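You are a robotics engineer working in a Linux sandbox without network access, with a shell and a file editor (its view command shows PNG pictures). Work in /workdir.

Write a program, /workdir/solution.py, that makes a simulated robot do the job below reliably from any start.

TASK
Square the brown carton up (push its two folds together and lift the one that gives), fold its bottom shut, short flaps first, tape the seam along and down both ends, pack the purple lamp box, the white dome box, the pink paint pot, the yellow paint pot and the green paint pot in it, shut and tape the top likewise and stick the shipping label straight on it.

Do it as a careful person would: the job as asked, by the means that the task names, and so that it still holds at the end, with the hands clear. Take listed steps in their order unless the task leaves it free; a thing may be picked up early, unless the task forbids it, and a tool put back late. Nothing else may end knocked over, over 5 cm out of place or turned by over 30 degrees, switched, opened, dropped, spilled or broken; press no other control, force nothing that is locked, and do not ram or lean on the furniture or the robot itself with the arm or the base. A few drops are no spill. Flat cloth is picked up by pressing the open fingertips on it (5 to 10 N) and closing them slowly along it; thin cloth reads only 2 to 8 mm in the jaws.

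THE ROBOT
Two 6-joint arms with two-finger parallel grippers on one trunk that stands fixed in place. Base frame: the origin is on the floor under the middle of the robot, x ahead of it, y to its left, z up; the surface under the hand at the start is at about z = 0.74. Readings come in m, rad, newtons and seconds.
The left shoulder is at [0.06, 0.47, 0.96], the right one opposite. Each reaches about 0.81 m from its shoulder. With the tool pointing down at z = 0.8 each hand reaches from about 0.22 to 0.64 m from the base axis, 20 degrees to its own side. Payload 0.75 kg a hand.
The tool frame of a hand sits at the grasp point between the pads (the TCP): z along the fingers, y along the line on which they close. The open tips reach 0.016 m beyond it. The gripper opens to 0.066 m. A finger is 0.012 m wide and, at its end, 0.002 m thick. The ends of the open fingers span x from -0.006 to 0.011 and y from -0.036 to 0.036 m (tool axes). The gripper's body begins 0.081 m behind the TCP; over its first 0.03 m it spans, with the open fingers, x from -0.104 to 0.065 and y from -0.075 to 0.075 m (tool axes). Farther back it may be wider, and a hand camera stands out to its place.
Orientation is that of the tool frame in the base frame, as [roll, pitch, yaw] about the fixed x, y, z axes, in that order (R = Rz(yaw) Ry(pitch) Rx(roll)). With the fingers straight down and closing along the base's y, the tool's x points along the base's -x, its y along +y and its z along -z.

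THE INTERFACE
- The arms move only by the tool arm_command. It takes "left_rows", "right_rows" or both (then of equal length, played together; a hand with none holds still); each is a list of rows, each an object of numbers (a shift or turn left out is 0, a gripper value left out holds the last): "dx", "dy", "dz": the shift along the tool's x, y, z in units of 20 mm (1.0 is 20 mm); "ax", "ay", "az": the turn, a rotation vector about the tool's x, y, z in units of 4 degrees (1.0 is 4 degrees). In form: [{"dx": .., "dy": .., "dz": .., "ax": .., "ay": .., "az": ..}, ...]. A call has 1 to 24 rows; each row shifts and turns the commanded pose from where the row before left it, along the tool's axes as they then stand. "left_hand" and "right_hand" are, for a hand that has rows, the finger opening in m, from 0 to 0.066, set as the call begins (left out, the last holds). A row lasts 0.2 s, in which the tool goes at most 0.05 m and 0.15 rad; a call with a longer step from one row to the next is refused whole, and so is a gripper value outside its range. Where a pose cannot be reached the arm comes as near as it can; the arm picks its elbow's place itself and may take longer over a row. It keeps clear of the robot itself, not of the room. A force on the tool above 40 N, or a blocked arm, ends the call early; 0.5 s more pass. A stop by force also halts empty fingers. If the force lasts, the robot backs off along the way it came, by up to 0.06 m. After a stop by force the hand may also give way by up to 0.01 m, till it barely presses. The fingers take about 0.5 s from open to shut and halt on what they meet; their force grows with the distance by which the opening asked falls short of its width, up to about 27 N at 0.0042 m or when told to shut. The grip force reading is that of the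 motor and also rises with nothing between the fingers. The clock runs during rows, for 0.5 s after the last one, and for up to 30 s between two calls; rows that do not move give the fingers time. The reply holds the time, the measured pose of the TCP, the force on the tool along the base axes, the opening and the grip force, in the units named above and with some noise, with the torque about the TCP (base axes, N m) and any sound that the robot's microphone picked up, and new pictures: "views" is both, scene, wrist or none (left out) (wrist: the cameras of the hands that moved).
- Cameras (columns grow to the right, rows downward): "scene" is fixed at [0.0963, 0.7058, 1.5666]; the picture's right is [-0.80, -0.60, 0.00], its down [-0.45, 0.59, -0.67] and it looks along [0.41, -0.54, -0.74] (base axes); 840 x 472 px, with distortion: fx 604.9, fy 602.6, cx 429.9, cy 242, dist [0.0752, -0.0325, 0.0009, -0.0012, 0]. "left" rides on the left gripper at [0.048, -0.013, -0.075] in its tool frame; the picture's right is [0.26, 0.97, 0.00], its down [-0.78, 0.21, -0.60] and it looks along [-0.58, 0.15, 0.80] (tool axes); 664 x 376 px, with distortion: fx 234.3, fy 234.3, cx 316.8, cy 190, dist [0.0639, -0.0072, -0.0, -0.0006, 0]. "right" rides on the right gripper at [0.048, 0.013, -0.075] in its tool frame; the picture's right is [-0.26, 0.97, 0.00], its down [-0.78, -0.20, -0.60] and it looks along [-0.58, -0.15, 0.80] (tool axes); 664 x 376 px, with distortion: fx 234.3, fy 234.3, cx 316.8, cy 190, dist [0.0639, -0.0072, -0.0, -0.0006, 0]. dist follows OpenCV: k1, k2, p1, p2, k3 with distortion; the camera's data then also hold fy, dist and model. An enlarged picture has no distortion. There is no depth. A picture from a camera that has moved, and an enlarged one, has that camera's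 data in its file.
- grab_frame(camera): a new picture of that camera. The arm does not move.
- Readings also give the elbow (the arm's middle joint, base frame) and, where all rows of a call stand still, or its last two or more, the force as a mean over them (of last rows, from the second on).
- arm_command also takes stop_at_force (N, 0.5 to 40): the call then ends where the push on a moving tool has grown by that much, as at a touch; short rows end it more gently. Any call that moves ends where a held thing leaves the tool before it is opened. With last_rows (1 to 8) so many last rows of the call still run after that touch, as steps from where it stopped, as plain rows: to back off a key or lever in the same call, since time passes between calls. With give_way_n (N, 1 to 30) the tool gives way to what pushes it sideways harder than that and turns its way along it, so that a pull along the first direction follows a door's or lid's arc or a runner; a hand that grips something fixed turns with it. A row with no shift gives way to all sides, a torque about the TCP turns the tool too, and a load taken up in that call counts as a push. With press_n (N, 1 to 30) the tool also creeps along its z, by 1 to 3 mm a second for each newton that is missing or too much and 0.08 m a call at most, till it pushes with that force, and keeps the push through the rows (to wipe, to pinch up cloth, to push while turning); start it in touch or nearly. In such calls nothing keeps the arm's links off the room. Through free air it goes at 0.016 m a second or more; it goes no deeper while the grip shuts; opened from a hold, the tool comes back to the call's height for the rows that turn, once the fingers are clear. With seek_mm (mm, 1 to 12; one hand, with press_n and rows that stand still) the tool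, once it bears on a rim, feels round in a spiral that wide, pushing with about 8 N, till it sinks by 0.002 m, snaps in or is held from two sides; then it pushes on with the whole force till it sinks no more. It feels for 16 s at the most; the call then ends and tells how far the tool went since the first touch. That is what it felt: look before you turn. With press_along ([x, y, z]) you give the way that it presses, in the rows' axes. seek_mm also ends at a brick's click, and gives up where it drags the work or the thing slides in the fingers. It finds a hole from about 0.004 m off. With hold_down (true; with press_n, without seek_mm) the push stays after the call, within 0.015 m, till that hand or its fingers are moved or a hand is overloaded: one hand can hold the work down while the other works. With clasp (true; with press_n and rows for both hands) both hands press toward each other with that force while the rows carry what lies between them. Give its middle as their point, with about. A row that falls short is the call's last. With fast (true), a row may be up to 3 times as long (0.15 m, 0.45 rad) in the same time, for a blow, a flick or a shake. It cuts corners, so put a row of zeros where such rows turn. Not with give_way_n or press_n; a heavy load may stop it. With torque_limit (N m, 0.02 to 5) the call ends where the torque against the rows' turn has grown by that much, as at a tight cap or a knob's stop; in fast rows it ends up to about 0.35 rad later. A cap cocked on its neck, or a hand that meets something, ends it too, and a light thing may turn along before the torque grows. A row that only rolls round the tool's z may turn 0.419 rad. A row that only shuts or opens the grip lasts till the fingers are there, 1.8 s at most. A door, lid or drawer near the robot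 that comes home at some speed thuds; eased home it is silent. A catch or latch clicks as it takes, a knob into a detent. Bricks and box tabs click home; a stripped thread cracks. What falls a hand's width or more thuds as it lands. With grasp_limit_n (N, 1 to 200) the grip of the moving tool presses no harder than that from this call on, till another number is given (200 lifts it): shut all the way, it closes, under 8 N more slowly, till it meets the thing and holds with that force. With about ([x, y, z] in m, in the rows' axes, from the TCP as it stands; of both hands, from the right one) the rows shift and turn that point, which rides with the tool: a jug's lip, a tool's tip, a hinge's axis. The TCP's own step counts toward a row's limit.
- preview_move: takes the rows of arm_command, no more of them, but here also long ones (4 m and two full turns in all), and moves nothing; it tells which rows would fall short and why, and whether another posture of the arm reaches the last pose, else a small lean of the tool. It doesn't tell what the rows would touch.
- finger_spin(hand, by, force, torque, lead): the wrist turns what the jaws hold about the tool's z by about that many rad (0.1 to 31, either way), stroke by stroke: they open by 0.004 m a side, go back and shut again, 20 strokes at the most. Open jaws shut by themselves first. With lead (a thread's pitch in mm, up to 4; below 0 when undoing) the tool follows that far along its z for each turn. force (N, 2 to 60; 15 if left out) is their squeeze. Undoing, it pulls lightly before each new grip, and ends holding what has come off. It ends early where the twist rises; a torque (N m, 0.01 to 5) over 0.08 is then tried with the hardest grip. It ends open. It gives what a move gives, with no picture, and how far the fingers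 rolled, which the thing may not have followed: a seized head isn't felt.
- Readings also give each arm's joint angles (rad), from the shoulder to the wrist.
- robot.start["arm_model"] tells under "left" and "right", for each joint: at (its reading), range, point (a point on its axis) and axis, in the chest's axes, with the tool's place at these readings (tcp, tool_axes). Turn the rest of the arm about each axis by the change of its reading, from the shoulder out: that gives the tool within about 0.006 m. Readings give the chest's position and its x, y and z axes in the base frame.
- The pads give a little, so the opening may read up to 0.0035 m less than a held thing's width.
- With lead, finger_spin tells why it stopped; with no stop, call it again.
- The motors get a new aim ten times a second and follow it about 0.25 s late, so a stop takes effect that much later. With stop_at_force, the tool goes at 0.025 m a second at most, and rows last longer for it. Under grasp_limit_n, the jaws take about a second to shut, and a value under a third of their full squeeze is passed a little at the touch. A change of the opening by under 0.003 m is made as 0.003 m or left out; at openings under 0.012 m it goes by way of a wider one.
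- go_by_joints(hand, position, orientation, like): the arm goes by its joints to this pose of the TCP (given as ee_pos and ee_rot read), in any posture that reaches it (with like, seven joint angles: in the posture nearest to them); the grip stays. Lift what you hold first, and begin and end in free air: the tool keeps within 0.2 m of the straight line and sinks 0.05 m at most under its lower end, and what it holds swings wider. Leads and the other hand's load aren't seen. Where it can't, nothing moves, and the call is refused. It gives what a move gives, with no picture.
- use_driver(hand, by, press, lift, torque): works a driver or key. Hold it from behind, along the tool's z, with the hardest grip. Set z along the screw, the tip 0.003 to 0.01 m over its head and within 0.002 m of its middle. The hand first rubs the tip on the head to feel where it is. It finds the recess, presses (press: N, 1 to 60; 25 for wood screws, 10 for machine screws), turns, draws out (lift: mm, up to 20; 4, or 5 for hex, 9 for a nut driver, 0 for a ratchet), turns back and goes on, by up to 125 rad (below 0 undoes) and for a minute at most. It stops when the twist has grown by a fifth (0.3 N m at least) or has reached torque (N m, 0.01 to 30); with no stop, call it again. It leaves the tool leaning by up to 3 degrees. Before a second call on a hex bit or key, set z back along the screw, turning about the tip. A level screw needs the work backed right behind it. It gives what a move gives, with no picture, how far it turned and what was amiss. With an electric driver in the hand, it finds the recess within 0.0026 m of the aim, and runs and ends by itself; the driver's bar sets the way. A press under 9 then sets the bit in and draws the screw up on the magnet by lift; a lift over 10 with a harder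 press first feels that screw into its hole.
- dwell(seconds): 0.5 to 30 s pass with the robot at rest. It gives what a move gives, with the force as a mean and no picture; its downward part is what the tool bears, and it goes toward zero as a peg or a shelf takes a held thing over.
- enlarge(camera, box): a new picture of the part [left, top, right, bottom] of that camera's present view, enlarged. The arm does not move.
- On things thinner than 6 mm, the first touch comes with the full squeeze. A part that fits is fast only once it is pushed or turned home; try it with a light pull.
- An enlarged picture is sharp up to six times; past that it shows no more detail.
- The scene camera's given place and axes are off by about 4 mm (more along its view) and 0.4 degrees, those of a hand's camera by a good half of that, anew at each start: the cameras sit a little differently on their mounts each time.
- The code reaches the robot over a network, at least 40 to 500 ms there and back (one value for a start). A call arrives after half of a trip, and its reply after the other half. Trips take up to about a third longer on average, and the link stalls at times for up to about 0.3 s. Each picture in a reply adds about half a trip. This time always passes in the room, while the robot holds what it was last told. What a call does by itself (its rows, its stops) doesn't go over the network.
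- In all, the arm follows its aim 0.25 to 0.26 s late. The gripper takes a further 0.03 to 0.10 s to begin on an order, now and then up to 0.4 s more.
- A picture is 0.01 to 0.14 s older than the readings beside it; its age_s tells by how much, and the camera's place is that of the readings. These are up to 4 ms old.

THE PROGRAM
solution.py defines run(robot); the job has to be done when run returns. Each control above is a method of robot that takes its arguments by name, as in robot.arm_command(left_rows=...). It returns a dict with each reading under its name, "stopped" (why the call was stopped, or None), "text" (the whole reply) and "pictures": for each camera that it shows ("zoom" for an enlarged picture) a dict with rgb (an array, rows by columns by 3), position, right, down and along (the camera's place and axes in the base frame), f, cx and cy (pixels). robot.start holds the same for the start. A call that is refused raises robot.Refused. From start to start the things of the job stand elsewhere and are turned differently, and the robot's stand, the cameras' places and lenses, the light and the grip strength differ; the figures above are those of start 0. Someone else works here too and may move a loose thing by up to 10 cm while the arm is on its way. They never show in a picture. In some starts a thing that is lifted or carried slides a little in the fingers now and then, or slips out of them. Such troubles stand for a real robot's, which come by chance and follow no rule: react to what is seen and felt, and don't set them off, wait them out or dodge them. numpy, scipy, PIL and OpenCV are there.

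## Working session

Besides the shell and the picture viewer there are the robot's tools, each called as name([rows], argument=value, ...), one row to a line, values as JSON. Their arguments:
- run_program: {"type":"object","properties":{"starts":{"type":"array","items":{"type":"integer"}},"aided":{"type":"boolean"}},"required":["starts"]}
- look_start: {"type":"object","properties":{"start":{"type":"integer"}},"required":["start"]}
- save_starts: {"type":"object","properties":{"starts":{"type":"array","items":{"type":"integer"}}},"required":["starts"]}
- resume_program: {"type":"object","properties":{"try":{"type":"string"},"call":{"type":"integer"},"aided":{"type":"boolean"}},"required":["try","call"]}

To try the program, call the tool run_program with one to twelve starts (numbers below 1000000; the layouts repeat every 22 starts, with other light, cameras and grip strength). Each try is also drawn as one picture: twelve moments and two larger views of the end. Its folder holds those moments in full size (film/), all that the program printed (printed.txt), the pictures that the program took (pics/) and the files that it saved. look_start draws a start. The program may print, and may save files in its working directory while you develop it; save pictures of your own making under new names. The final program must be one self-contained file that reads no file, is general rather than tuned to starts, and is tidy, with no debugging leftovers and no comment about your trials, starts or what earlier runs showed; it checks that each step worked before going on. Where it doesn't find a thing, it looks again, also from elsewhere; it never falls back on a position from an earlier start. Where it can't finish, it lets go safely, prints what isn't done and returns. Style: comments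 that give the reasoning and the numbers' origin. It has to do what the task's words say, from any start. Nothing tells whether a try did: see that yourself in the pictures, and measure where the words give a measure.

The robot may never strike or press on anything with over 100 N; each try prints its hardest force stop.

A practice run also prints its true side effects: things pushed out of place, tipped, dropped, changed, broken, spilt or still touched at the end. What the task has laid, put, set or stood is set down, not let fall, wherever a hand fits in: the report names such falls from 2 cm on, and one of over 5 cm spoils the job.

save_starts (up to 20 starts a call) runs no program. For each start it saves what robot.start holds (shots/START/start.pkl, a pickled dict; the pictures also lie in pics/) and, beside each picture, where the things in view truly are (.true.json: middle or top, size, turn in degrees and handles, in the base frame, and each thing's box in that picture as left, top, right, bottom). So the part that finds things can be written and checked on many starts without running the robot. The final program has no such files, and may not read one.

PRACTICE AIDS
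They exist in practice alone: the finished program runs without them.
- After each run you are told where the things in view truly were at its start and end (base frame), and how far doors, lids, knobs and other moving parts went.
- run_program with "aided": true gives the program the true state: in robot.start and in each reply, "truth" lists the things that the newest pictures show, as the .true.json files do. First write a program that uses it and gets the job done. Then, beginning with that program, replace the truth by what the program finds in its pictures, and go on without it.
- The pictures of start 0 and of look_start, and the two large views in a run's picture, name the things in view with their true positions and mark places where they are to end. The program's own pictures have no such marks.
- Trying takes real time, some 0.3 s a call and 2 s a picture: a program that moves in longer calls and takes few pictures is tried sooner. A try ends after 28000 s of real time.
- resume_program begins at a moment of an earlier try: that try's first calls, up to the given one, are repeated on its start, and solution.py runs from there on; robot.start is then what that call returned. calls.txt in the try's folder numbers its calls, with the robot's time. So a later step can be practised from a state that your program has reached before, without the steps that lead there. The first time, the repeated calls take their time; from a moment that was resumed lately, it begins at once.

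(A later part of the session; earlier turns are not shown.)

```bash
cd /workdir && cat src/g_cell.py src/c_carton.py
```

```text
# ------------------------------------------------------------ the work cell

ITEMS = ("lamp", "dome", "pink", "yellow", "green")

GUN = [block((-153, -22), (-29, -6), (-22, 18)), block((-17, 91), (-28, 46), (-29, 29)),
       block((0, 74), (-45, 63), (-29, 29)), block((-40, 95), (-47, 20), (-29, -25)),
       block((80, 122), (-56, 20), (-29, 27)), block((116, 152), (-66, -27), (-29, 27))]
ROLLER, ROLLER_RADIUS = vec(0.140, -0.054, 0), 0.012
PARTS = {name: [Slab(Pose(), np.array(size) / 2000)] for name, size in SIZES.items()}
PARTS["gun"] = GUN
PARTS["feeder"] = [block((-60, 60), (-33, 85), (-75, -1))]       # in the frame of its label
PARTS["notice"] = [block((0, 100), (-215, 215), (0, 300), Pose(R=turn(Y, 15)))]
PARTS.update({pot: [Slab(Pose(R=turn(Z, a)), (0.023, 0.0095, 0.02)) for a in (0, 45, 90, 135)] for pot in ("pink", "yellow", "green")})


def placed(pose, slabs):
    return [Slab(pose * slab.pose, slab.half, slab.name) for slab in slabs]


def leanings(most=60, step=10, spin=15):
    """Tool axes that lean up to `most` degrees any way from straight down, at any roll."""
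    a, b, roll = grid(np.arange(-most, most + 1, step), np.arange(-most, most + 1, step), np.arange(0, 360, spin))
    near = np.hypot(a, b) <= most
    return from_rotvec(np.radians(np.c_[a, b, 0 * a][near])) @ turn(Z, roll[near]) @ DOWN


def tip_at(point, R):
    return Pose(point - R @ TIP, R)


def touching(point, push, R, opening=0.0):
    """The tool's pose when the foremost corner of its fingertips just touches a face."""
    corner = 0.0055 * np.abs(R[..., 0] @ push) + (opening / 2 + 0.002) * np.abs(R[..., 1] @ push)
    return tip_at(point - corner[..., None] * push, R)


def lookouts(hand):
    """Postures from which a hand's camera sees its side of the table."""
    side = vec(1, -SENSE[hand], 1)
    return [postures(hand, viewing(hand, p * side, target * side, roll))[0]
            for p, target, roll in (((0.36, 0.36, 1.0), (0.5, 0.38, TABLE), 0), ((0.42, 0.3, 1.02), (0.47, 0.5, TABLE), -70))]


# The fingers take the gun's handle as near the roll as they fit, to keep the lever of its weight short.
GUN_PINCH = vec(-0.033, -0.017, -0.007)
GUN_GRIP = tip_at(GUN_PINCH, DOWN @ turn(Z, 180))


class Cell(Rig):
    """The robot with what it knows of the things round it."""

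    def __init__(self, robot):
        super().__init__(robot)
        self.blank()

    def blank(self):
        self.things = {}
        self.packed = {}              # the things in and on the carton, in the frame of its deck
        self.carton = None
        self.room = list(ROOM)
        self.gun_held = GUN_GRIP.inv()
        self.gun_home = None
        self.fallen = set()           # things that have slipped out of a hand
        self.taken = None             # the pose of the thing last picked up, and the postures above and on it

    def contents(self):
        return [slab for name, pose in self.packed.items() for slab in placed(self.carton.deck * pose, PARTS[name])]

    def obstacles(self, hand, without=(), other_arm=True):
        slabs = self.room + self.contents() + [slab for name, pose in self.things.items() if name not in without
                             for slab in placed(pose, PARTS[name])]
        if self.carton and "carton" not in without:
            slabs = slabs + [slab for slab in self.carton.slabs() if slab.name not in without]
        if other_arm:
            other = self.left if hand == "right" else self.right
            slabs = slabs + self.sweep(other.hand, other.q, max(other.width, 0.02), other.load)
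        return slabs

    @staticmethod
    def sweep(hand, q, opening, load=()):
        """The boxes that an arm fills at these postures."""
        shape = Shape.arm(hand, q, opening, load)
        return [Slab(Pose(p, R), half) for ps, Rs in zip(shape.p, shape.R) for p, R, half in zip(ps, Rs, shape.half)]

    def gaps(self, hand, slabs, opening, load=None, tips=0):
        """A function that tells how near an arm comes to these boxes, or to itself, at postures."""
        fixed, load = Shape.of(slabs), self.arms[hand].load if load is None else load

        def least(q):
            shape = Shape.arm(hand, q, opening, load, tips)
            return np.minimum(shape.gaps(fixed, 0.04), self_gaps(shape))
        return least

    def go(self, hand, q, opening=None, speed=0.2, spin=38, without=()):
        """Take an arm to a posture by a clear way."""
        arm = self.arms[hand]
        arm.trim = np.zeros(6)
        clear = self.gaps(hand, self.obstacles(hand, without), max(self.opening(hand), opening or 0))

        def gaps(q):
            """The gun has to stay on edge, so tipping it by more than 25 degrees counts as coming close."""
            return np.minimum(clear(q), 0.067 - 0.1 * np.abs(forward(hand, q).R[:, 2, 2])) if arm.carried == "gun" else clear(q)
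        for tries_left in (2, 1, 0):
            try:
                return self.travel(hand, route(arm, q, gaps, plain=tries_left == 2), speed=speed, spin=spin, widths={hand: opening})
            except NoWay:
                log("REFUSED", hand, arm.q, q)
                if not tries_left:
                    raise

    def resting(self, hand):
        """A raised posture in which the arm hides least of the table from the scene camera."""
        eye = self.scene.given.p
        table = np.stack(grid(np.arange(0.28, 0.66, 0.06), np.arange(-0.56, 0.57, 0.07), [TABLE]), -1)
        station = np.stack(grid(np.arange(0.24, 0.61, 0.06), np.arange(-0.18, 0.19, 0.06), [0.8, 1.0]), -1)

        def cost(q):
            slabs = self.sweep(hand, q, OPEN)
            hidden = np.any([slab.crossed(eye, np.r_[table, station], 0.01) for slab in slabs], axis=0)
            return hidden.sum() - 8 * q[0] - 5 * q[1] + 1000 * (min(slab.distance(eye[None])[0] for slab in slabs) < 0.12)
        return min((vec(waist, lean, 1.5 - lean, 0, 1.4, 0) for waist in np.arange(-1.4, 0.3, 0.2) for lean in (-0.3, -0.55, -0.8)), key=cost)

    def park(self, hand, opening=None):
        if np.abs(self.arms[hand].q - self.rests[hand]).max() > 0.2:
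            self.go(hand, self.rests[hand], opening)

    def look_from(self, hand, q):
        return self.view(hand, self.move(**{hand: q}, speed=0.2, hold=1, views="wrist")["pictures"][hand])

    def table_views(self):
        return [self.look("scene", block((220, 750), sorted((k * -40, k * 680)), (740, 800)).corners()) for k in (1, -1)]

    def survey(self):
        """Calibrate the arms on the flat carton and find everything on the table."""
        self.rests = {hand: self.resting(hand) for hand in HANDS}
        for hand in HANDS:
            self.jump(hand, self.arms[hand].q - [0, 0.02, 0, 0, 0, 0])
        for _ in range(3):
            self.move(self.rests["left"], self.rests["right"], speed=0.2)
            whole = self.look("scene")
            place = find_flat_carton(whole)
            if place is None:
                self.rests = {hand: q - [0.3, 0, 0, 0, 0, 0] for hand, q in self.rests.items()}
                continue
            middle = vec(*place[:2], TABLE + 0.01)
            views = [self.look("scene", Slab(Pose(middle), (0.2, 0.27, 0)).corners())]
            sides = [whole] + self.table_views()
            for hand in HANDS:
                views += [self.look_from(hand, q) for q in calibration_postures(self.arms[hand], middle)]
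                sides += [self.look_from(hand, q) for q in lookouts(hand)]
                self.move(**{hand: self.rests[hand]}, speed=0.2)
            reads = {hand: arm.q - arm.offset for hand, arm in self.arms.items()}
            calibration = Calibration(self, views, place)
            shares = calibration.fit((45, 30, 18, 10, 5, 3))
            calibration.views = views = views + sides
            calibration.use(calibration.x)
            found = {name: find_thing(name, views[::-1]) for name in OUTLINES}
            for name in ("pink", "yellow", "green", "dome", "label"):
                if found[name]:
                    fits = [(view, *fit_thing(view, [likeness(view, name)], name, found[name].p)) for view in views
                            if view.inside(view.project(found[name].p), 10).all()]
                    top = Z * OUTLINES[name][0, 2]
                    calibration.tie(found[name].p[2] + top[2], [(view, pose.p + top) for view, fit, pose in fits if fit > 0.78])
            log("ties", [len(seen) for _, seen in calibration.sightings], calibration.disagreement().std(), np.round(shares, 2))
            calibration.fit((3, 3))
            log("ties", calibration.disagreement().std(), np.round(calibration.x * calibration.SPREAD, 4))
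            self.carton = calibration.use(calibration.x)
            for hand, arm in self.arms.items():
                arm.q = reads[hand] + arm.offset
            self.views = views
            # All views agree on the carton unless it was moved meanwhile.
            if shares.min() > 0.25:
                break
        else:
            raise Trouble("the flat carton was not found")
        self.things = {"notice": notice for notice in [find_notice(sides)] if notice}
        for name in OUTLINES:
            self.things[name] = find_thing(name, sides) or find_thing(name, views) or self.search(name)
        self.things["feeder"] = self.things["label"]
        self.bound_table()
        self.paint_out(whole)

    def paint_out(self, view):
        """Keep a view of the room without the flat carton, to know what else in it is brown."""
        outline = self.carton.middle(block((-220, 220), (0, 10), (-150, 150)).corners())
        view.rgb = cv2.fillConvexPoly(view.rgb.copy(), cv2.convexHull(view.project(outline).astype(np.int32)), (99, 99, 99))
        self.backdrop = view

    def bound_table(self):
        """The table reaches at least as far toward the robot as the things that stand on it."""
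        feet = [slab for name in (*ITEMS, "feeder") for slab in placed(self.things[name], PARTS[name])]
        self.edge = min([slab.corners()[:, 0].min() for slab in feet] + [slab.corners()[:, 0].min() + 0.015 for slab in self.carton.slabs()])

    def see_carton(self):
        """Measure the carton anew, with the angles of its long upper flaps once it stands."""
        view = self.look("scene", Slab(Pose(self.carton.middle.p), (0.26, 0.32, 0.14)).corners())
        arms = [slab for hand in HANDS for slab in self.sweep(hand, self.joints(hand), self.opening(hand), self.arms[hand].load)]
        things = [slab for name, pose in self.things.items() if name != "notice" for slab in placed(pose, PARTS[name])]
        silhouette = Silhouette(view, self.carton.middle.p, self.backdrop, arms + self.contents(), things)
        fits = [fit_carton(self.carton, silhouette)]
        # A good fit leaves 1 to 4 % in dispute.
        if silhouette.disagreement(fits[0]) > 0.055:
            fits += [fit_carton(guess, silhouette) for guess in seek_carton(self.carton, silhouette)]
        carton = min(fits, key=lambda fit: silhouette.disagreement(fit) + 0.02 * (fit is not fits[0]))
        if FLAT != carton.opened < 4.5:
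            carton = fit_carton(Carton(carton.pose), silhouette)
        self.saw(view, silhouette, carton)
        if silhouette.disagreement(carton) > 0.1:
            raise Trouble("the carton is not as it should be")
        self.carton = carton

    def confirm_carton(self):
        """Make sure, just before touching it, that the carton is still where the hands were sent."""
        expected = self.carton
        self.see_carton()
        distance, angle = expected.middle.gap(self.carton.middle)
        if distance > 0.008 or angle > 3:
            raise Trouble("the carton was moved")
        self.carton = expected

    def search(self, name, last=None):
        """Look for a thing from everywhere."""
        for hand in HANDS:
            self.park(hand)
        found = find_thing(name, self.table_views(), last)
        for hand in HANDS[::-1] if last and last.p[1] < 0 else HANDS:
            for q in lookouts(hand):
                if not found:
                    self.go(hand, q)
                    found = find_thing(name, [self.look(hand)], last)
            self.park(hand)
        if not found:
            raise Trouble(f"the {name} was not found")
        return found

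    def see_thing(self, name, hand, in_jaws=False):
        """Measure a thing anew with the camera of the hand that is taking it. Returns its shift."""
        last = self.things[name]
        seen = find_thing(name, [self.look(hand)], last)
        self.saw_thing(name, seen)
        if not seen and in_jaws:      # the fingers may hide it
            return Pose()
        self.things[name] = seen or self.search(name, last)
        distance, angle = last.gap(self.things[name])
        if not seen or distance > 0.01 or angle > 8:
            raise Trouble(f"the {name} was moved")
        return seen * last.inv()

    def look_round(self):
        """With the hands out of the way, see where the carton and the loose things are by now."""
        for hand in HANDS:
            self.park(hand)
        self.see_carton()
        views = self.table_views()
        for name in OUTLINES:
            if name in self.things:
                last = self.things[name]
                seen = find_thing(name, views, last)
                self.saw_round(name, seen)
                if seen and last.gap(seen)[0] > 0.012:
                    self.things[name] = seen
        self.things["feeder"] = self.things.get("label", self.things["feeder"])

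    def settle(self, hand):
        """Take out what the joints still lack of their aim."""
        arm = self.arms[hand]
        for _ in range(3):
            if self.at(hand).gap(arm.aim)[0] < 0.0015:
                break
            arm.trim = np.clip(arm.trim + 0.9 * (arm.q - self.joints(hand)), -0.03, 0.03)
            self.play({hand: [arm.q] * 2})

    def bears(self, hand):
        """The torque from outside on each joint, told by how far it is held off its aim."""
        return (self.joints(hand) - self.arms[hand].q) / GIVE


# ------------------------------------------------------- the carton's shape
# Measured on enlarged pictures of the flat carton. Its frame sits in the middle of the inner face
# of the "front" wall, the long one that lies on the table at first: x runs along that wall to the
# left, y across the tube to the "back" wall, z from the bottom flaps to the top flaps.

LONG, WIDE, BOARD = 0.24, 0.17, 0.004
HALF_LONG_WALL, HALF_SHORT_WALL, FLAP, SLOT = 0.051, 0.047, 0.085, 0.003
DECK, STANDING = HALF_LONG_WALL + BOARD / 2, HALF_LONG_WALL + FLAP     # from the middle to a shut end, an open end
FLAT = 2.0                        # degrees that the flat carton stands open
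SQUARE = 88.0                     # and that the squared one does; the play of its flaps leaves it a little short
WALLS = ("front", "left", "back", "right")
LONG_WALLS, SHORT_WALLS = WALLS[::2], WALLS[1::2]
LYING = np.c_[Y, Z, X]            # the frame's axes as the carton lies at first, turned straight


class Slab:
    """A box: its frame and half sizes."""

    def __init__(self, pose, half, name=""):
        self.pose, self.half, self.name = pose, np.array(half, float), name

    def corners(self):
        return self.pose(np.array([[i, j, k] for i in (-1, 1) for j in (-1, 1) for k in (-1, 1)]) * self.half)

    def crossed(self, eye, points, grow=0.0):
        """Whether the sight lines from the eye to the points pass through the box."""
        o = (eye - self.pose.p) @ self.pose.R
        d = (points - eye) @ self.pose.R
        d = np.where(np.abs(d) < 1e-9, 1e-9, d)
        a, b = (-self.half - grow - o) / d, (self.half + grow - o) / d
        enter, leave = np.minimum(a, b).max(1), np.maximum(a, b).min(1)
        return (enter < leave) & (enter < 1) & (leave > 0)

    def distance(self, points):
        return np.linalg.norm(np.maximum(np.abs((points - self.pose.p) @ self.pose.R) - self.half, 0), axis=1)


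class Carton:
    """The carton's place, how far it stands open, and how far each flap is folded in (degrees)."""

    def __init__(self, pose, opened=FLAT, flaps=None):
        self.pose, self.opened = pose, opened
        self.flaps = {(wall, end): 0.0 for wall in WALLS for end in (-1, 1)}
        self.flaps.update(flaps or {})

    def wall(self, name):
        """A wall's frame (x along it, y inward, z up the tube), half length and half height."""
        a = np.radians(self.opened)
        side = vec(-np.cos(a), np.sin(a), 0)
        start, along, length = {
            "front": (-X * LONG / 2, X, LONG), "left": (X * LONG / 2, side, WIDE),
            "back": (X * LONG / 2 + side * WIDE, -X, LONG), "right": (-X * LONG / 2 + side * WIDE, -side, WIDE)}[name]
        inward = np.cross(Z, along)
        frame = Pose(start + along * length / 2 - inward * BOARD / 2, np.c_[along, inward, Z])
        return self.pose * frame, length / 2, HALF_LONG_WALL if length == LONG else HALF_SHORT_WALL

    def flap(self, name, end):
        """A flap's frame on its crease (z out along the flap, y inward) and half its length."""
        frame, half, height = self.wall(name)
        tilt = turn(X, -self.flaps[name, end])
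        return frame * Pose(Z * end * height, tilt if end > 0 else turn(Y, 180) @ tilt), half - SLOT

    def folded(self, flaps):
        return Carton(self.pose, self.opened, {**self.flaps, **flaps})

    @property
    def middle(self):
        """The carton's axes at the middle of the tube."""
        return self.pose * Pose(turn(Z, -self.opened) @ -X * WIDE / 2)

    @property
    def stands(self):
        return abs(self.pose.R[2, 2]) > 0.7

    @property
    def shut(self):
        """Whether the bottom is taped, which also holds the tube square. Only taped flaps are at just 90 degrees."""
        return self.flaps["front", -1] == 90

    @property
    def end_up(self):
        return 1 if self.pose.R[2, 2] > 0 else -1

    @property
    def deck(self):
        """The middle of the upper end's outside once it is shut: x along the seam, z up."""
        return self.middle * Pose(R=turn(X, 90 - 90 * self.end_up)) * Pose(Z * DECK)

    def slabs(self):
        found = []
        for name in WALLS:
            frame, half, height = self.wall(name)
            found.append(Slab(frame, (half, BOARD / 2, height), (name, 0)))
            for end in (-1, 1):
                frame, half = self.flap(name, end)
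                found.append(Slab(frame * Pose(Z * FLAP / 2), (half, BOARD / 2, FLAP / 2), (name, end)))
        return found


def flat_carton(x, y, yaw):
    """The flat carton with the middle of its outline at x, y."""
    R = rot_z(yaw) @ LYING
    return Carton(Pose(vec(x, y, TABLE + BOARD) + R[:, 0] * WIDE / 2, R))


def upright_carton(x, y, yaw, end_up):
    """The squared carton on its open top flaps (end_up -1), or on its shut bottom (end_up 1)."""
    middle = Pose((x, y, TABLE + (DECK if end_up > 0 else STANDING)), rot_z(yaw) @ turn(X, 90 - 90 * end_up))
    shut = {(wall, -1): 90.0 for wall in WALLS} if end_up > 0 else {}
    return Carton(middle * Pose(turn(Z, -SQUARE) @ X * WIDE / 2), SQUARE, shut)


# ------------------------------------------------------------------ colours

def brownness(rgb):
    """Near 1 on card in any light, near 0 or below on the grey table and the black robot."""
    c = np.asarray(rgb, np.float32)
    r, g, b = c[..., 0], c[..., 1], c[..., 2]
    # Card reads about (170, 130, 85): half its red is missing in blue, and green lies midway.
    tint = (r - b) / (r + 20)
    return tint / 0.42


def card_mask(rgb):
    c = np.asarray(rgb, np.float32)
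    r, g, b = c[..., 0], c[..., 1], c[..., 2]
    share = (g - b) / np.maximum(r - b, 1)
    return (brownness(rgb) > 0.5) & (share > 0.3) & (share < 0.8) & (r > 45)
```

```bash
cd /workdir && cat dev/dv.py dev/full.py dev/r.sh dev/g.sh dev/l.sh dev/s.sh; ls runs/087_start24 runs/087_start24/pics; cat runs/087_start24/printed.txt | tail -40
```

```text
# development helpers: loads the source parts into one namespace
import glob, os, pickle, builtins, time, json
for _f in sorted(glob.glob('/workdir/src/*.py')): exec(compile(open(_f).read(),_f,'exec'))
np.set_printoptions(precision=4,suppress=True,linewidth=200)
def log(*a):
    with open('log.txt','a') as f: builtins.print(*a,file=f)
SHORT={'brown carton':'C'}
class DevRig(Job):
    T={}
    def __init__(s,robot,state=None):
        s.T={}; s.n=0; s.track=[]
        for t in robot.start.get('truth') or []: s.T[t['name']]=t
        if state:
            st=pickle.load(open(state,'rb')); s.blank(); s.__dict__.update(st); s.robot=robot; SHOULDER.update(st.get('shoulder',{}))
            for a in s.arms.values():
                for k,v in Arm(a.hand).__dict__.items(): a.__dict__.setdefault(k,v)
            if isinstance(s.packed,list): s.packed={n:s.carton.deck.inv()*s.things.pop(n) for n in s.packed}
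            if 'backdrop' not in st and hasattr(robot,'arm_command'): old_backdrop(s,os.path.dirname(state))
            if 'edge' not in st: s.bound_table(); s.set_bias()
        else: Job.__init__(s,robot)
    def set_bias(s):
        if 'brown carton' in s.T: s.bias=(s.carton.slabs()[0].pose.p-s.T['brown carton']['centre'])*[1,1,0]
    def call(s,name,**a):
        r=Rig.call(s,name,**a); s.n+=1
        for t in r.get('truth') or []: t['n']=s.n; s.T[t['name']]=t
        if 'left_ee_pos' in r:
            with open('rec.pkl','ab') as f: pickle.dump([(h,None,s.read_joints(h),s.arms[h].q-s.arms[h].offset,s.arms[h].drive,s.arms[h].weight,r[h+'_force'],r[h+'_wrist_torque'],s.n) for h in HANDS if s.arms[h].sent is not None],f)
            extra=[l for l in r['text'].split('\n') if not l.startswith(('stops so far','left_','right_','clock','chest','left joints','right joints'))]
            if extra or r['stopped']: log('   call',s.n,r['stopped'],extra)
        return r
    def save(s,name):
        d={k:v for k,v in s.__dict__.items() if k not in('robot','views','track')}; d['shoulder']=dict(SHOULDER); d['reply']={k:v for k,v in s.reply.items() if k!='pictures'}
        pickle.dump(d,open(f'c{s.n}.pkl','wb')); log('SAVED',name,'after call',s.n)
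    def rep(s,tag='',hands=HANDS):
        o=f"[{tag}] n={s.n} t={s.reply['clock']}"
        for h in hands:
            p=s.at(h); a=s.arms[h].aim
            o+=f"\n   {h[0]} p={np.round(p.p,3)} e={np.round((p.p-a.p)*1000).astype(int)} a={np.round(np.degrees(rotvec(p.R@a.R.T)),1)} F={np.round(s.reply[h+'_force']).astype(int)} w={s.reply[h+'_width']} eq={np.round(np.degrees(s.joints(h)-s.arms[h].q),1)} q={np.round(s.joints(h),2)}"
        log(o)
    def car(s,tag=''):
        o=f'   CARTON {tag} n={s.n}:'
        t=s.T.get('brown carton')
        if t: o+=f"{'' if t.get('n')==s.n else ' (old)'} c={t['centre']} yaw={t['yaw']} tilt={t['tilt']}"
        for n,t in sorted(s.T.items(),key=lambda kv:kv[0].split()[-2:][::-1]+[kv[0]]):
            if 'now' in t and t.get('n')==s.n:
                w=n.split()[2:]; o+=f" {w[0][0].upper()}{w[1][0]}={t['now']:.0f}"
        log(o)
    def true_carton(s):
        t=s.T['brown carton']; P={k[13:]:v for k,v in s.T.items() if k.startswith('brown carton ') and 'pivot' in v}
        fresh={k:v for k,v in P.items() if v.get('n')==t.get('n')}
        x=rot_z(np.radians(t['yaw']+180))[:,0]
        z=[-np.array(v['axis']) if False else np.array(v['axis']) for k,v in fresh.items() if k.endswith('wall')]
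        return t,fresh
def loadview(path):
    c=json.load(open(path.replace('.png','.json'))); c['rgb']=cv2.imread(path)[:,:,::-1].copy(); return c
def show(ims,cols=2,scale=1.0,out='/workdir/v/m1.png'):
    h=max(i.shape[0] for i in ims); w=max(i.shape[1] for i in ims); rows=(len(ims)+cols-1)//cols
    M=np.zeros((h*rows,w*cols,3),np.uint8)
    for k,i in enumerate(ims): M[k//cols*h:k//cols*h+i.shape[0],k%cols*w:k%cols*w+i.shape[1]]=i
    cv2.imwrite(out,cv2.resize(M,None,fx=scale,fy=scale,interpolation=cv2.INTER_AREA)[:,:,::-1])
def dots(im,uv,col=(0,255,0),r=1):
    for p in uv:
        if np.all(np.abs(p)<3000): cv2.circle(im,(int(round(p[0]*4)),int(round(p[1]*4))),int(r*4),col,-1,cv2.LINE_AA,2)
    return im
def tipped(p,R,tip=(0.004,0,0.016)): return Pose(np.array(p,float)-R@np.array(tip,float),R)
def snap(g,c=(0.47,0.03,0.83),r=(0.2,0.27,0.12)): return g.look('scene',Slab(Pose(c),r).corners())
def gunlog(g,tag=''):
    t=g.T['red tape gun']; p=g.at('right').inv()
    c=p(t['centre']); h=p(t['handles'][0])
    log(f"   GUN {tag} n={g.n}/{t['n']} c={t['centre']} yaw={t['yaw']} tilt={t['tilt']} in tool: c={np.round(c*1000)} h={np.round(h*1000)} w={g.opening('right')} ff={g.reply['right_finger_force']} F={np.round(g.reply['right_force'],1)} T={g.reply['right_wrist_torque']}",[k for k in t if k not in('name','centre','size','yaw','tilt','foot_top_z','handles','n')])
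TIPC=vec(0.0045,0,0.016)
def touch(point,R,push,opening=0.0,depth=0.0):
    "tool pose whose tip's foremost corner touches the plane through point (push = direction into it)"
    push=unit(push); back=0.0055*abs(R[:,0]@push)+(opening/2+0.002)*abs(R[:,1]@push)
    return Pose(np.array(point,float)+push*(depth-back)-R@TIPC,R)
def tcarton(g):
    "centre frame of the tube from the truth: x along long wall, z toward top flaps"
    T={k[13:]:v for k,v in g.T.items() if k.startswith('brown carton ') and v.get('n')==g.n and 'pivot' in v}
    return T
def parts(g):
    for k,v in sorted(tcarton(g).items()): log('      ',k,v['centre'],v['axis'],v['now'])
def reach(hand,*poses):
    for P in poses: builtins.print(hand,np.round(P.p,3),np.round(P.R[:,2],2),[np.round(q,2) for q in postures(hand,P)])
def swing(hand,a,b,point,n=12,arc=0.0):
    "wrist joints go straight from a to b while the tool-fixed point goes straight"
    pa,pb=forward(hand,a)(point),forward(hand,b)(point); out=[]; q=a.copy()
    for t in np.arange(1,n+1)/n:
        q=np.r_[q[:3],(a+(b-a)*t)[3:]]; goal=pa+(pb-pa)*t+Z*arc*np.sin(np.pi*t)
        for _ in range(8):
            P,ax,pt=chain(hand,q); p=P(point); J=np.cross(ax[:3],p-pt[:3]).T
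            q[:3]+=np.clip(np.linalg.solve(J,goal-p),-0.2,0.2)
        out.append(q.copy())
    return out

def settle(g,hand,n=2):
    arm=g.arms[hand]
    for _ in range(n):
        arm.trim=arm.trim+(arm.q-g.joints(hand))*0.9; g.play({hand:[arm.q]*2})
def drawshape(im,view,shape,k=0,col=(0,255,0)):
    E=[(a,b) for a in range(8) for b in range(a) if bin(a^b).count('1')==1]
    for p,R,h in zip(shape.p[k],shape.R[k],shape.half):
        c=Slab(Pose(p,R),h).corners()
        for a,b in E:
            uv=view.project(np.linspace(c[a],c[b],6))
            if np.abs(uv).max()<999: cv2.polylines(im,[np.round(uv*4).astype(np.int32)],False,col,1,cv2.LINE_AA,2)
    return im
NAMES={'lamp':'purple lamp box','dome':'white dome box','pink':'pink paint pot','yellow':'yellow paint pot','green':'green paint pot','feeder':'label feeder','label':'shipping label'}
def things_from_truth(g):
    for k,n in list(NAMES.items())+[('gun',n) for n in g.T if 'tape gun' in n]:
        if n in g.T and k!='feeder': t=g.T[n]; g.things[k]=Pose(t['centre'],turn(Z,t['yaw']))
def carton_from_truth(g):
    "fits the carton's frame to the true places of its parts; flaps that are not listed keep their angle"
    n=max(v.get('n',0) for k,v in g.T.items() if k.startswith('brown carton'))
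    P={k[13:]:v for k,v in g.T.items() if k.startswith('brown carton ') and 'pivot' in v and v.get('n',0)==n}
    C=Carton(Pose(),g.carton.opened,g.carton.flaps)
    for k,v in P.items():
        w=k.split()
        if w[1]=='wall': C.opened=v['now'] if w[0]!='back' else 180-v['now']
        else: C.flaps[w[0],1 if w[1]=='top' else -1]=v['now']
    S={s.name:s for s in C.slabs()}; a=[]; b=[]
    for k,v in P.items():
        w=k.split(); e={'wall':0,'top':1,'bottom':-1}[w[1]]
        a.append(S[w[0],e].pose.p); b.append(v['centre'])
        if e: a.append(C.flap(w[0],e)[0].p); b.append(v['pivot'])
    if g.T['brown carton'].get('n',0)==n: a.append(S['front',0].pose.p); b.append(g.T['brown carton']['centre'])
    a,b=np.array(a),np.array(b); R=Rotation.align_vectors(b-b.mean(0),a-a.mean(0))[0].as_matrix()
    C.pose=Pose(b.mean(0)-R@a.mean(0),R); return C
def _see(g,*a,**k):
    g.carton=carton_from_truth(g); things_from_truth(g); m=g.carton.middle
    log('   truth carton',np.round(m.p,4),'x',np.round(m.R[:,0],3),'z',np.round(m.R[:,2],3),g.carton.opened)
def _saw(g,view,sil,c):
    free=[(w,c.end_up) for w in LONG_WALLS] if c.stands else []
    pickle.dump(([view],g.carton,free,c,g.T,g.n,[sil]),open(f'see{g.n:03d}.pkl','wb'))
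    o=f'   SAW n={g.n} d={sil.disagreement(c):.3f} moved={g.carton.middle.gap(c.middle)[0]*1000:.0f} mid={np.round(c.middle.p,3)} open={c.opened:.1f} '+' '.join(f'{k[0][0]}{k[1]}={c.flaps[k]:.0f}' for k in free)
    try:
        t=carton_from_truth(g); b=getattr(g,'bias',np.zeros(3)); o+=f' | err={np.round((c.middle.p-t.middle.p-b)*1000,1)} {np.round(np.degrees(rotvec(c.pose.R@t.pose.R.T)),1)} true open={t.opened:.0f} '+' '.join(f'{t.flaps[k]:.0f}' for k in free)
    except Exception as e: o+=' no truth'
    log(o)
def _sawt(g,name,seen):
    t=truth_of(g,name) if g.T else None; b=getattr(g,'bias',np.zeros(3))
    log('   SAW',name,g.n,seen and np.round((seen.p-g.things[name].p)*1000,1),'err',seen and t and (np.round((seen.p-t.p-b)*1000,1),round((seen.gap(t)[1]+2)%SYMMETRY[name]-2,1)))
DevRig.saw=_saw; DevRig.saw_thing=_sawt
def _note(g,tag): g.rep(tag); g.car()
DevRig.note=_note
def roll(g,tag):
    H=g.at('right')*g.gun_held; G=g.carton.deck.inv()*H; b=getattr(g,'bias',np.zeros(3))
    t=g.T['red tape gun']; c=H.inv()(t['centre']+b); d=H.inv()(t['handles'][0]+b)-c
    pry=np.degrees(np.arctan2(-d[1],-d[0]))-10.7; dr=np.degrees(np.arctan2(d[2],-d[0]))
    true=G*Pose(c,turn(Z,pry)@turn(Y,dr))
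    log(f"  {np.round(np.array(tag)*[1000,1000,1,1,1]).astype(int)} n={g.n} roller={np.round(G(ROLLER)*1000).astype(int)} true={np.round(true(ROLLER)*1000).astype(int)} pitch={np.degrees(np.arctan2(G.R[2,0],-G.R[0,0])):.0f} pry={pry:.0f} dr={dr:.0f} c={np.round(c*1000).astype(int)} t6={g.bears('right')[5]:.2f} w={g.opening('right')*1000:.1f} ff={g.reply['right_finger_force']:.0f} C={np.round(np.array(g.T['brown carton']['centre'][:2])*1000).astype(int)}")
def gq(g,x,z,pitch,ang=0,f=0,near=None):
    q=g.right.solve(g.gun_on_deck(np.array(x),z,pitch)*g.gun_held.inv(),near)
    return g.right.pressing(q,-f*(g.carton.deck.R@vec(np.sin(np.radians(ang)),0,np.cos(np.radians(ang)))),g.gun_held(ROLLER))
def rolls(g,stops,speed=0.03,spin=15,hold=1):
    stops=np.array([g.last_stop]+list(stops),float); out=[]; q=g.right.q
    for a,b in zip(stops,stops[1:]):
        n=int(np.max(np.abs(b-a)[:3]/(0.012,0.012,5)))+1
        for x,z,p,fx,fz in np.linspace(a,b,n+1)[1:]:
            q=g.right.solve(g.gun_on_deck(np.array(x),z,p)*g.gun_held.inv(),q)
            out.append(g.right.pressing(q,g.carton.deck.R@vec(fx,0,fz),g.gun_held(ROLLER)))
    g.last_stop=stops[-1]; g.move(right=out,speed=speed,spin=spin,hold=hold); roll(g,np.round(stops[-1],3))
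    return (g.carton.deck.inv()*g.at('right')*g.gun_held)(ROLLER)
def gunsweep(g,stops):
    out=[]; q=g.right.q
    for x,z,p in stops:
        q=g.right.solve(g.gun_on_deck(np.array(x),z,p)*g.gun_held.inv(),q); s=Shape.arm('right',q,0.022,g.right.load)
        out+=[Slab(Pose(p,R),h) for p,R,h in zip(s.p[0],s.R[0],s.half)]
    return out

def guarded(f):
    import traceback
    def run(robot):
        try: f(robot)
        except Exception: log(traceback.format_exc()); builtins.print('EXC',traceback.format_exc().splitlines()[-1])
    return run
def truth_of(g,k):
    t=g.T.get(NAMES.get(k,'red tape gun')); return t and Pose(t['centre'],turn(Z,t['yaw']))

def _sawr(g,name,seen):
    t=truth_of(g,name) if g.T else None; b=getattr(g,'bias',np.zeros(3)); last=g.things[name]
    if not seen or last.gap(seen)[0]>0.006 or (t and np.linalg.norm((t.p-last.p+b)[:2])>0.007):
        log('   ROUND',name,g.n,'moved',seen and np.round((seen.p-last.p)*1000),'true',t and np.round((t.p+b-last.p)*1000))
def _held(g,hand,name,tag):
    if name=='gun' and 'red tape gun' in g.T: return droop(g,tag)
    t=g.T.get(NAMES.get(name,'red tape gun')); b=getattr(g,'bias',np.zeros(3))
    if t: log(f"   HELD {name} {tag} n={g.n}/{t.get('n')} w={g.opening(hand)} in tool={np.round(g.at(hand).inv()(t['centre']+b)*1000)} tilt={t.get('tilt')} yaw={t['yaw']}"+(f" deck={np.round(g.carton.deck.inv()(t['centre']+b)*1000)}" if tag in('placed','laid','stuck') else ''))
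def _trouble(g,e):
    import traceback
    log('TROUBLE',g.n,e,' '.join(f'{f.name}:{f.lineno}' for f in traceback.extract_tb(e.__traceback__)[1:])); g.note('trouble')
    if getattr(g,'halt',False): raise RuntimeError(str(e))
DevRig.saw_round=_sawr; DevRig.held=_held; DevRig.trouble=_trouble
def work(g,first=0,last=99):
    for k,st in list(enumerate(g.steps()))[first:last]:
        g.k=k; t0=time.process_time(); log(f'=== {k} {st[1].__name__}',*st[2:],'n',g.n,'clock',g.reply['clock']); g.attempt(*st[1:])
    g.look_round(); g.save('end'); log('DONE',g.reply['clock'],'cpu',time.process_time())
def droop(g,tag=''):
    t=g.T['red tape gun']; p=(g.at('right')*GUN_GRIP.inv()).inv(); b=getattr(g,'bias',np.zeros(3))
    c=p(t['centre']+b); h=p(t['handles'][0]+b); d=h-c
    log(f"   DROOP {tag} n={g.n}/{t['n']} t={g.reply['clock']} {np.degrees(np.arctan2(d[2],-d[0])):.1f} yaw {np.degrees(np.arctan2(-d[1],-d[0])):.1f} c={np.round(c*1000)} h={np.round(h*1000)} tilt={t['tilt']} w={g.opening('right')} ff={g.reply['right_finger_force']} model={np.round(np.degrees(rotvec((GUN_GRIP*g.gun_held).R)),1)}")
def old_backdrop(g,d):
    st=d.split('start')[1]; d=[x for x in sorted(glob.glob(f'/workdir/runs/*_start{st}'))[::-1] if glob.glob(x+'/pics/00[56]_scene.png') and glob.glob(x+'/see02*.pkl')][0]
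    v=View(loadview(sorted(glob.glob(d+'/pics/00[56]_scene.png'))[0])); v.camera='scene'; g.place(v)
    keep=g.carton; g.carton=pickle.load(open(sorted(glob.glob(d+'/see02*.pkl'))[0],'rb'))[1]; g.paint_out(v); g.carton=keep
import sys; sys.path.insert(0,'/workdir/dev')
from dv import *
@guarded
def run(robot):
    g=DevRig(robot)
    g.survey(); g.set_bias(); log('bias',g.bias,g.edge); work(g)
#!/bin/bash
# r.sh RUN CALL FIRST [LAST] [HALT]: solution.py = resume script
cat > /workdir/solution.py <<F
import sys; sys.path.insert(0,'/workdir/dev')
from dv import *
@guarded
def run(robot):
    g=DevRig(robot,'/workdir/runs/$1/c$2.pkl'); g.halt=${5:-True}
    work(g,$3,${4:-99})
F
#!/bin/bash
# taping log of a run
cd /workdir; R=${1:-$(ls -d runs/* | tail -1)}; echo $R $(date +%T)
grep "roller\|heard\|DROOP\|^see gun\|^gun\|^hub\|TROUBLE\|Error\|stopped" $R/log.txt | sed 's/np.float64//g; s/array//g; s/ w=0.02[0-9]* C=/ C=/; s/ t=[0-9.]*//; s/  */ /g; s/ h=\[[^]]*\]//; s/ call [0-9]* None//' | cut -c1-${W:-150}
#!/bin/bash
# compact log of a run (default: newest)
cd /workdir; R=${1:-$(ls -d runs/* | tail -1)}; echo $R $(date +%T)
sed 's/ eq=.*//; s/ a=\[[^]]*\]//; s/np.float64//g; s/array//g' $R/log.txt | grep -v '^  carry\|^  turn\|^  label\|^lay ' | cut -c1-${W:-170}
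#!/bin/bash
# one-screen summary of runs: s.sh 070
cd /workdir; for R in runs/$1_*; do echo "## $R $(grep '^===' $R/log.txt | tail -1) $(grep '^DONE' $R/log.txt | cut -c1-22) $(grep '^label' $R/log.txt | sed 's/np.float64//g; s/array//g' | cut -c1-70)"; awk '/^===/{s=$2" "$3} /^TROUBLE|Error|^dv\./{print "   ["s"]",$0}' $R/log.txt | sed 's/np.float64//g' | cut -c1-${W:-170} | uniq | head -${N:-6}; done
runs/087_start24:
c207.pkl
calls.txt
film
film.png
log.txt
pics
printed.txt
rec.pkl
solution.py

runs/087_start24/pics:
239_right.json
239_right.png
247_right.json
247_right.png
261_zoom.json
261_zoom.png
```

```bash
cd /workdir && W=200 dev/g.sh runs/086_start24; W=200 dev/g.sh runs/087_start24; cat runs/087_start24/solution.py
```

```text
runs/086_start24 15:15:01
gun 9 0.0 10.8 [ 0.1893 0.5823 1.7295 -2.928 -0.8222 -0.0239] [-0.2723 0.7885 1.4014 -2.0985 -1.7021 -0.4545]
hub 0.628575152821011 [-0.0005 -0.002 0. ]
 DROOP gripped n=181/181 2.7 yaw 11.0 c=[-5. 1. -2.] tilt=2 w=0.0232 ff=20.4 model=[0. 0. 0.]
 DROOP up n=183/183 4.1 yaw 9.7 c=[-3. 1. -1.] tilt=69 w=0.0222 ff=18.7 model=[0. 0. 0.]
see gun 2.07 2 0.004 -0.0015
 DROOP seen n=186/186 2.3 yaw 10.4 c=[ 3. -2. 3.] tilt=90 w=0.0218 ff=17.4 model=[0. 2. 0.]
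 [ -0.158 -0.026 -157. 0. 0. ] n=188 roller=[-157.6 0.8 -27.1] pitch=-157 t6=0.02 F=[ 2. 3. -4.] gunc=[-3. 0. -9.] C=[0.321, -0.084, 0.876] -47.0
 ['heard: rip']
 [ -0.136 -0.022 -157. 5. 0. ] n=189 roller=[-131.9 1.6 -25.1] pitch=-157 t6=-0.12 F=[-7. -5. -9.] gunc=[-2. 0. -8.] C=[0.321, -0.084, 0.876] -47.0
 [ -0.132 0.008 -145. 5. 0. ] n=190 roller=[-126.4 2.3 6.7] pitch=-146 t6=-0.17 F=[-6. -5. -8.] gunc=[-3. -3. -7.] C=[0.321, -0.084, 0.876] -47.0
 [ -0.104 0.019 -108. 0. 0. ] n=192 roller=[-102.9 1.4 14.7] pitch=-108 t6=-0.07 F=[-2. -6. -5.] gunc=[-1. -2. -7.] C=[0.321, -0.084, 0.876] -47.0
 ['heard: rip']
 [ -0.098 0.012 -98. 0. -10. ] n=193 roller=[-103.6 1.9 11.4] pitch=-97 t6=0.51 F=[-2. -5. 3.] gunc=[-1. -1. -7.] C=[0.321, -0.084, 0.876] -47.0
 ['heard: rip, rip']
 [ -0.03 0.011 -90. 0. -10. ] n=194 roller=[-36.7 -3.2 12.7] pitch=-89 t6=-0.02 F=[-2. 4. 4.] gunc=[ 1. -2. -7.] C=[0.321, -0.084, 0.876] -47.0
 DROOP mid n=195/195 1.5 yaw 9.6 c=[ 5. -0. 3.] tilt=90 w=0.0218 ff=17.6 model=[0. 2. 0.]
 ['heard: rip, rip, rip']
 ['heard: rip, rip']
 [ 0.112 0.011 -64. 0. -8. ] n=202 roller=[109.4 0.1 8.7] pitch=-64 t6=-0.58 F=[-5. 4. 2.] gunc=[ 0. -4. -5.] C=[0.321, -0.084, 0.876] -47.0
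 [ 0.144 -0.012 -28. 0. 0. ] n=204 roller=[142.5 3.1 -17.3] pitch=-28 t6=-0.02 F=[-6. 6. -4.] gunc=[ 1. -2. -4.] C=[0.321, -0.084, 0.876] -47.0
 [ 0.136 -0.008 -27. -6. 0. ] n=205 roller=[126. 0.3 -6.1] pitch=-25 t6=0.23 F=[10. -6. -5.] gunc=[ 6. 4. -4.] C=[0.321, -0.084, 0.876] -47.0
 [ 0.13 -0.046 -27. -6. 0. ] n=206 roller=[119.8 0.7 -43.7] pitch=-25 t6=0.20 F=[ 5. -2. -1.] gunc=[ 6. 5. -4.] C=[0.321, -0.084, 0.876] -47.0
 [ 0.13 -0.046 -36. -3.5 0. ] n=207 roller=[115.9 -1.2 -45.2] pitch=-34 t6=0.01 F=[ 7. -6. -7.] gunc=[ 6. 6. -5.] C=[0.321, -0.084, 0.876] -47.0
 [ 0.13 -0.046 -44. -3.5 0. ] n=208 roller=[115.8 -0.5 -44.5] pitch=-41 t6=-0.14 F=[ 7. -6. -6.] gunc=[ 6. 5. -5.] C=[0.321, -0.084, 0.876] -47.0
 [ 0.131 -0.046 -52. -3.5 0. ] n=209 roller=[120.7 0. -44.5] pitch=-50 t6=-0.00 F=[ 7. -6. -4.] gunc=[ 6. 6. -4.] C=[0.321, -0.084, 0.876] -47.0
 [ 0.133 -0.046 -58. -3.5 0. ] n=210 roller=[123.3 -0.2 -42.4] pitch=-56 t6=-0.06 F=[ 7. -6. -4.] gunc=[ 6. 5. -4.] C=[0.321, -0.084, 0.876] -47.0
 [ 0.136 -0.046 -64. -3.5 0. ] n=211 roller=[126.2 -0.2 -42.1] pitch=-62 t6=0.00 F=[ 9. -5. -2.] gunc=[ 5. 6. -5.] C=[0.321, -0.084, 0.876] -47.0
 [ 0.13 -0.046 -27. -6. 0. ] n=213 roller=[119. 1.8 -45.1] pitch=-25 t6=0.16 F=[-4. 5. -4.] gunc=[ 6. 6. -4.] C=[0.321, -0.084, 0.876] -47.0
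 [ 0.13 -0.046 -36. -6. 0. ] n=214 roller=[115.8 0.2 -45.2] pitch=-33 t6=0.11 F=[ 9. -6. -6.] gunc=[ 5. 4. -4.] C=[0.321, -0.084, 0.876] -47.0
 ['heard: snap']
 [ 0.13 -0.046 -44. -6. 0. ] n=215 roller=[114. 0.9 -44. ] pitch=-40 t6=-0.02 F=[ 8. -6. -6.] gunc=[ 5. 5. -5.] C=[0.321, -0.084, 0.876] -47.0
 [ 0.165 -0.036 -44. 0. 0. ] n=216 roller=[163.4 3.7 -40.4] pitch=-44 t6=-0.16 F=[-6. 5. -4.] gunc=[ 5. 4. -4.] C=[0.321, -0.085, 0.876] -47.0
see gun 0.62 32 0.0 -0.0015
 DROOP seen n=220/220 1.9 yaw -1.2 c=[ 9. -7. -0.] tilt=90 w=0.0247 ff=21.3 model=[ 0. 32. 0.]
gun 14 0.0 15.1 [ 0.1873 0.4538 2.2078 -0.9273 -0.1804 -1.994 ] [-0.2966 0.4739 1.9557 -1.7689 -1.1663 -0.7427]
 DROOP down n=225/225 34.8 yaw 11.7 c=[ -4. -1. -21.] tilt=13 w=0.022 ff=18.0 model=[ 0. 32. 0.]
runs/087_start24 15:15:01
 ['heard: rip, rip, rip']
 ['heard: rip']
 [ 70 11 -72 0 -10] n=204 roller=[65 -1 10] true=[61 3 11] pitch=-71 pry=1 dr=-0 c=[-1 2 3] t6=-0.52 w=21.8 ff=18 C=[321 -84]
 ['heard: rip']
 [112 11 -64 0 -8] n=205 roller=[107 0 7] true=[103 5 11] pitch=-63 pry=1 dr=-1 c=[-3 3 3] t6=-0.47 w=21.8 ff=18 C=[321 -84]
 [144 -12 -28 0 0] n=207 roller=[143 2 -17] true=[143 4 -15] pitch=-28 pry=-0 dr=-0 c=[0 2 2] t6=-0.04 w=21.8 ff=18 C=[321 -84]
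 [142 -12 -27 0 0] n=209 roller=[142 2 -16] true=[143 5 -16] pitch=-27 pry=-1 dr=-1 c=[0 1 2] t6=-0.04 w=21.8 ff=17 C=[321 -84]
 [136 -12 -27 0 0] n=210 roller=[139 3 -17] true=[142 7 -21] pitch=-27 pry=-2 dr=-1 c=[1 0 2] t6=-0.06 w=22.2 ff=18 C=[321 -84]
 [136 -12 -27 -1 0] n=211 roller=[136 2 -17] true=[143 4 -25] pitch=-27 pry=-4 dr=-0 c=[ 1 -1 2] t6=0.15 w=22.6 ff=19 C=[321 -84]
 [136 -12 -27 -2 0] n=212 roller=[133 1 -16] true=[143 3 -27] pitch=-27 pry=-5 dr=-0 c=[ 1 -2 1] t6=0.23 w=22.8 ff=19 C=[321 -84]
 [136 -12 -27 -3 0] n=213 roller=[131 1 -14] true=[142 5 -28] pitch=-26 pry=-6 dr=-1 c=[ 3 -4 2] t6=0.23 w=23.2 ff=20 C=[321 -84]
 [136 -12 -27 -4 0] n=214 roller=[126 2 -13] true=[144 5 -33] pitch=-25 pry=-9 dr=-0 c=[ 3 -5 2] t6=0.10 w=23.6 ff=21 C=[321 -84]
 [136 -12 -27 -5 0] n=215 roller=[126 2 -12] true=[143 6 -32] pitch=-25 pry=-9 dr=-1 c=[ 3 -5 2] t6=0.21 w=23.8 ff=21 C=[321 -84]
 [136 -12 -27 -6 0] n=216 roller=[124 1 -12] true=[143 4 -33] pitch=-25 pry=-10 dr=-0 c=[ 3 -5 2] t6=0.30 w=24.0 ff=21 C=[321 -84]
 [136 -20 -27 -6 0] n=217 roller=[122 1 -18] true=[143 4 -42] pitch=-24 pry=-11 dr=-0 c=[ 4 -6 2] t6=0.09 w=24.2 ff=21 C=[321 -84]
 [136 -28 -27 -6 0] n=218 roller=[123 1 -24] true=[145 5 -51] pitch=-25 pry=-11 dr=-1 c=[ 4 -7 2] t6=0.10 w=24.2 ff=21 C=[321 -84]
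 [136 -36 -27 -6 0] n=219 roller=[122 0 -34] true=[141 5 -57] pitch=-25 pry=-10 dr=-1 c=[ 4 -5 2] t6=0.19 w=24.2 ff=21 C=[321 -84]
 [136 -44 -27 -6 0] n=220 roller=[122 1 -42] true=[142 4 -65] pitch=-25 pry=-10 dr=-1 c=[ 4 -6 2] t6=0.23 w=24.2 ff=21 C=[321 -84]
import sys; sys.path.insert(0,'/workdir/dev')
from dv import *
@guarded
def run(robot):
    g=DevRig(robot,'/workdir/runs/086_start24/c200.pkl'); g.halt=True; z=0.011
    g.look('right'); g.grip('right',0.0)
    g.run_tape([(0.03, z, -78, 0, -10), (0.07, z, -72, 0, -10)], 0.04)
    g.run_tape([(0.112, z, -64, 0, -8)], 0.04)
    g.run_tape([(0.125, z, -52, 0, 0), (0.143, 0.006, -38, 0, 0), (0.144, -0.012, -28, 0, 0)])
    g.save('air'); g.look('right')
    g.roll([(0.142,-0.012,-27,0,0)])
    for f in (0,1,2,3,4,5,6): g.roll([(0.136,-0.012,-27,-f,0)])
    for z in (-0.02,-0.028,-0.036,-0.044): g.roll([(0.136,z,-27,-6,0)])
    snap(g,(0.3,0.05,0.9),(0.1,0.1,0.08))
```

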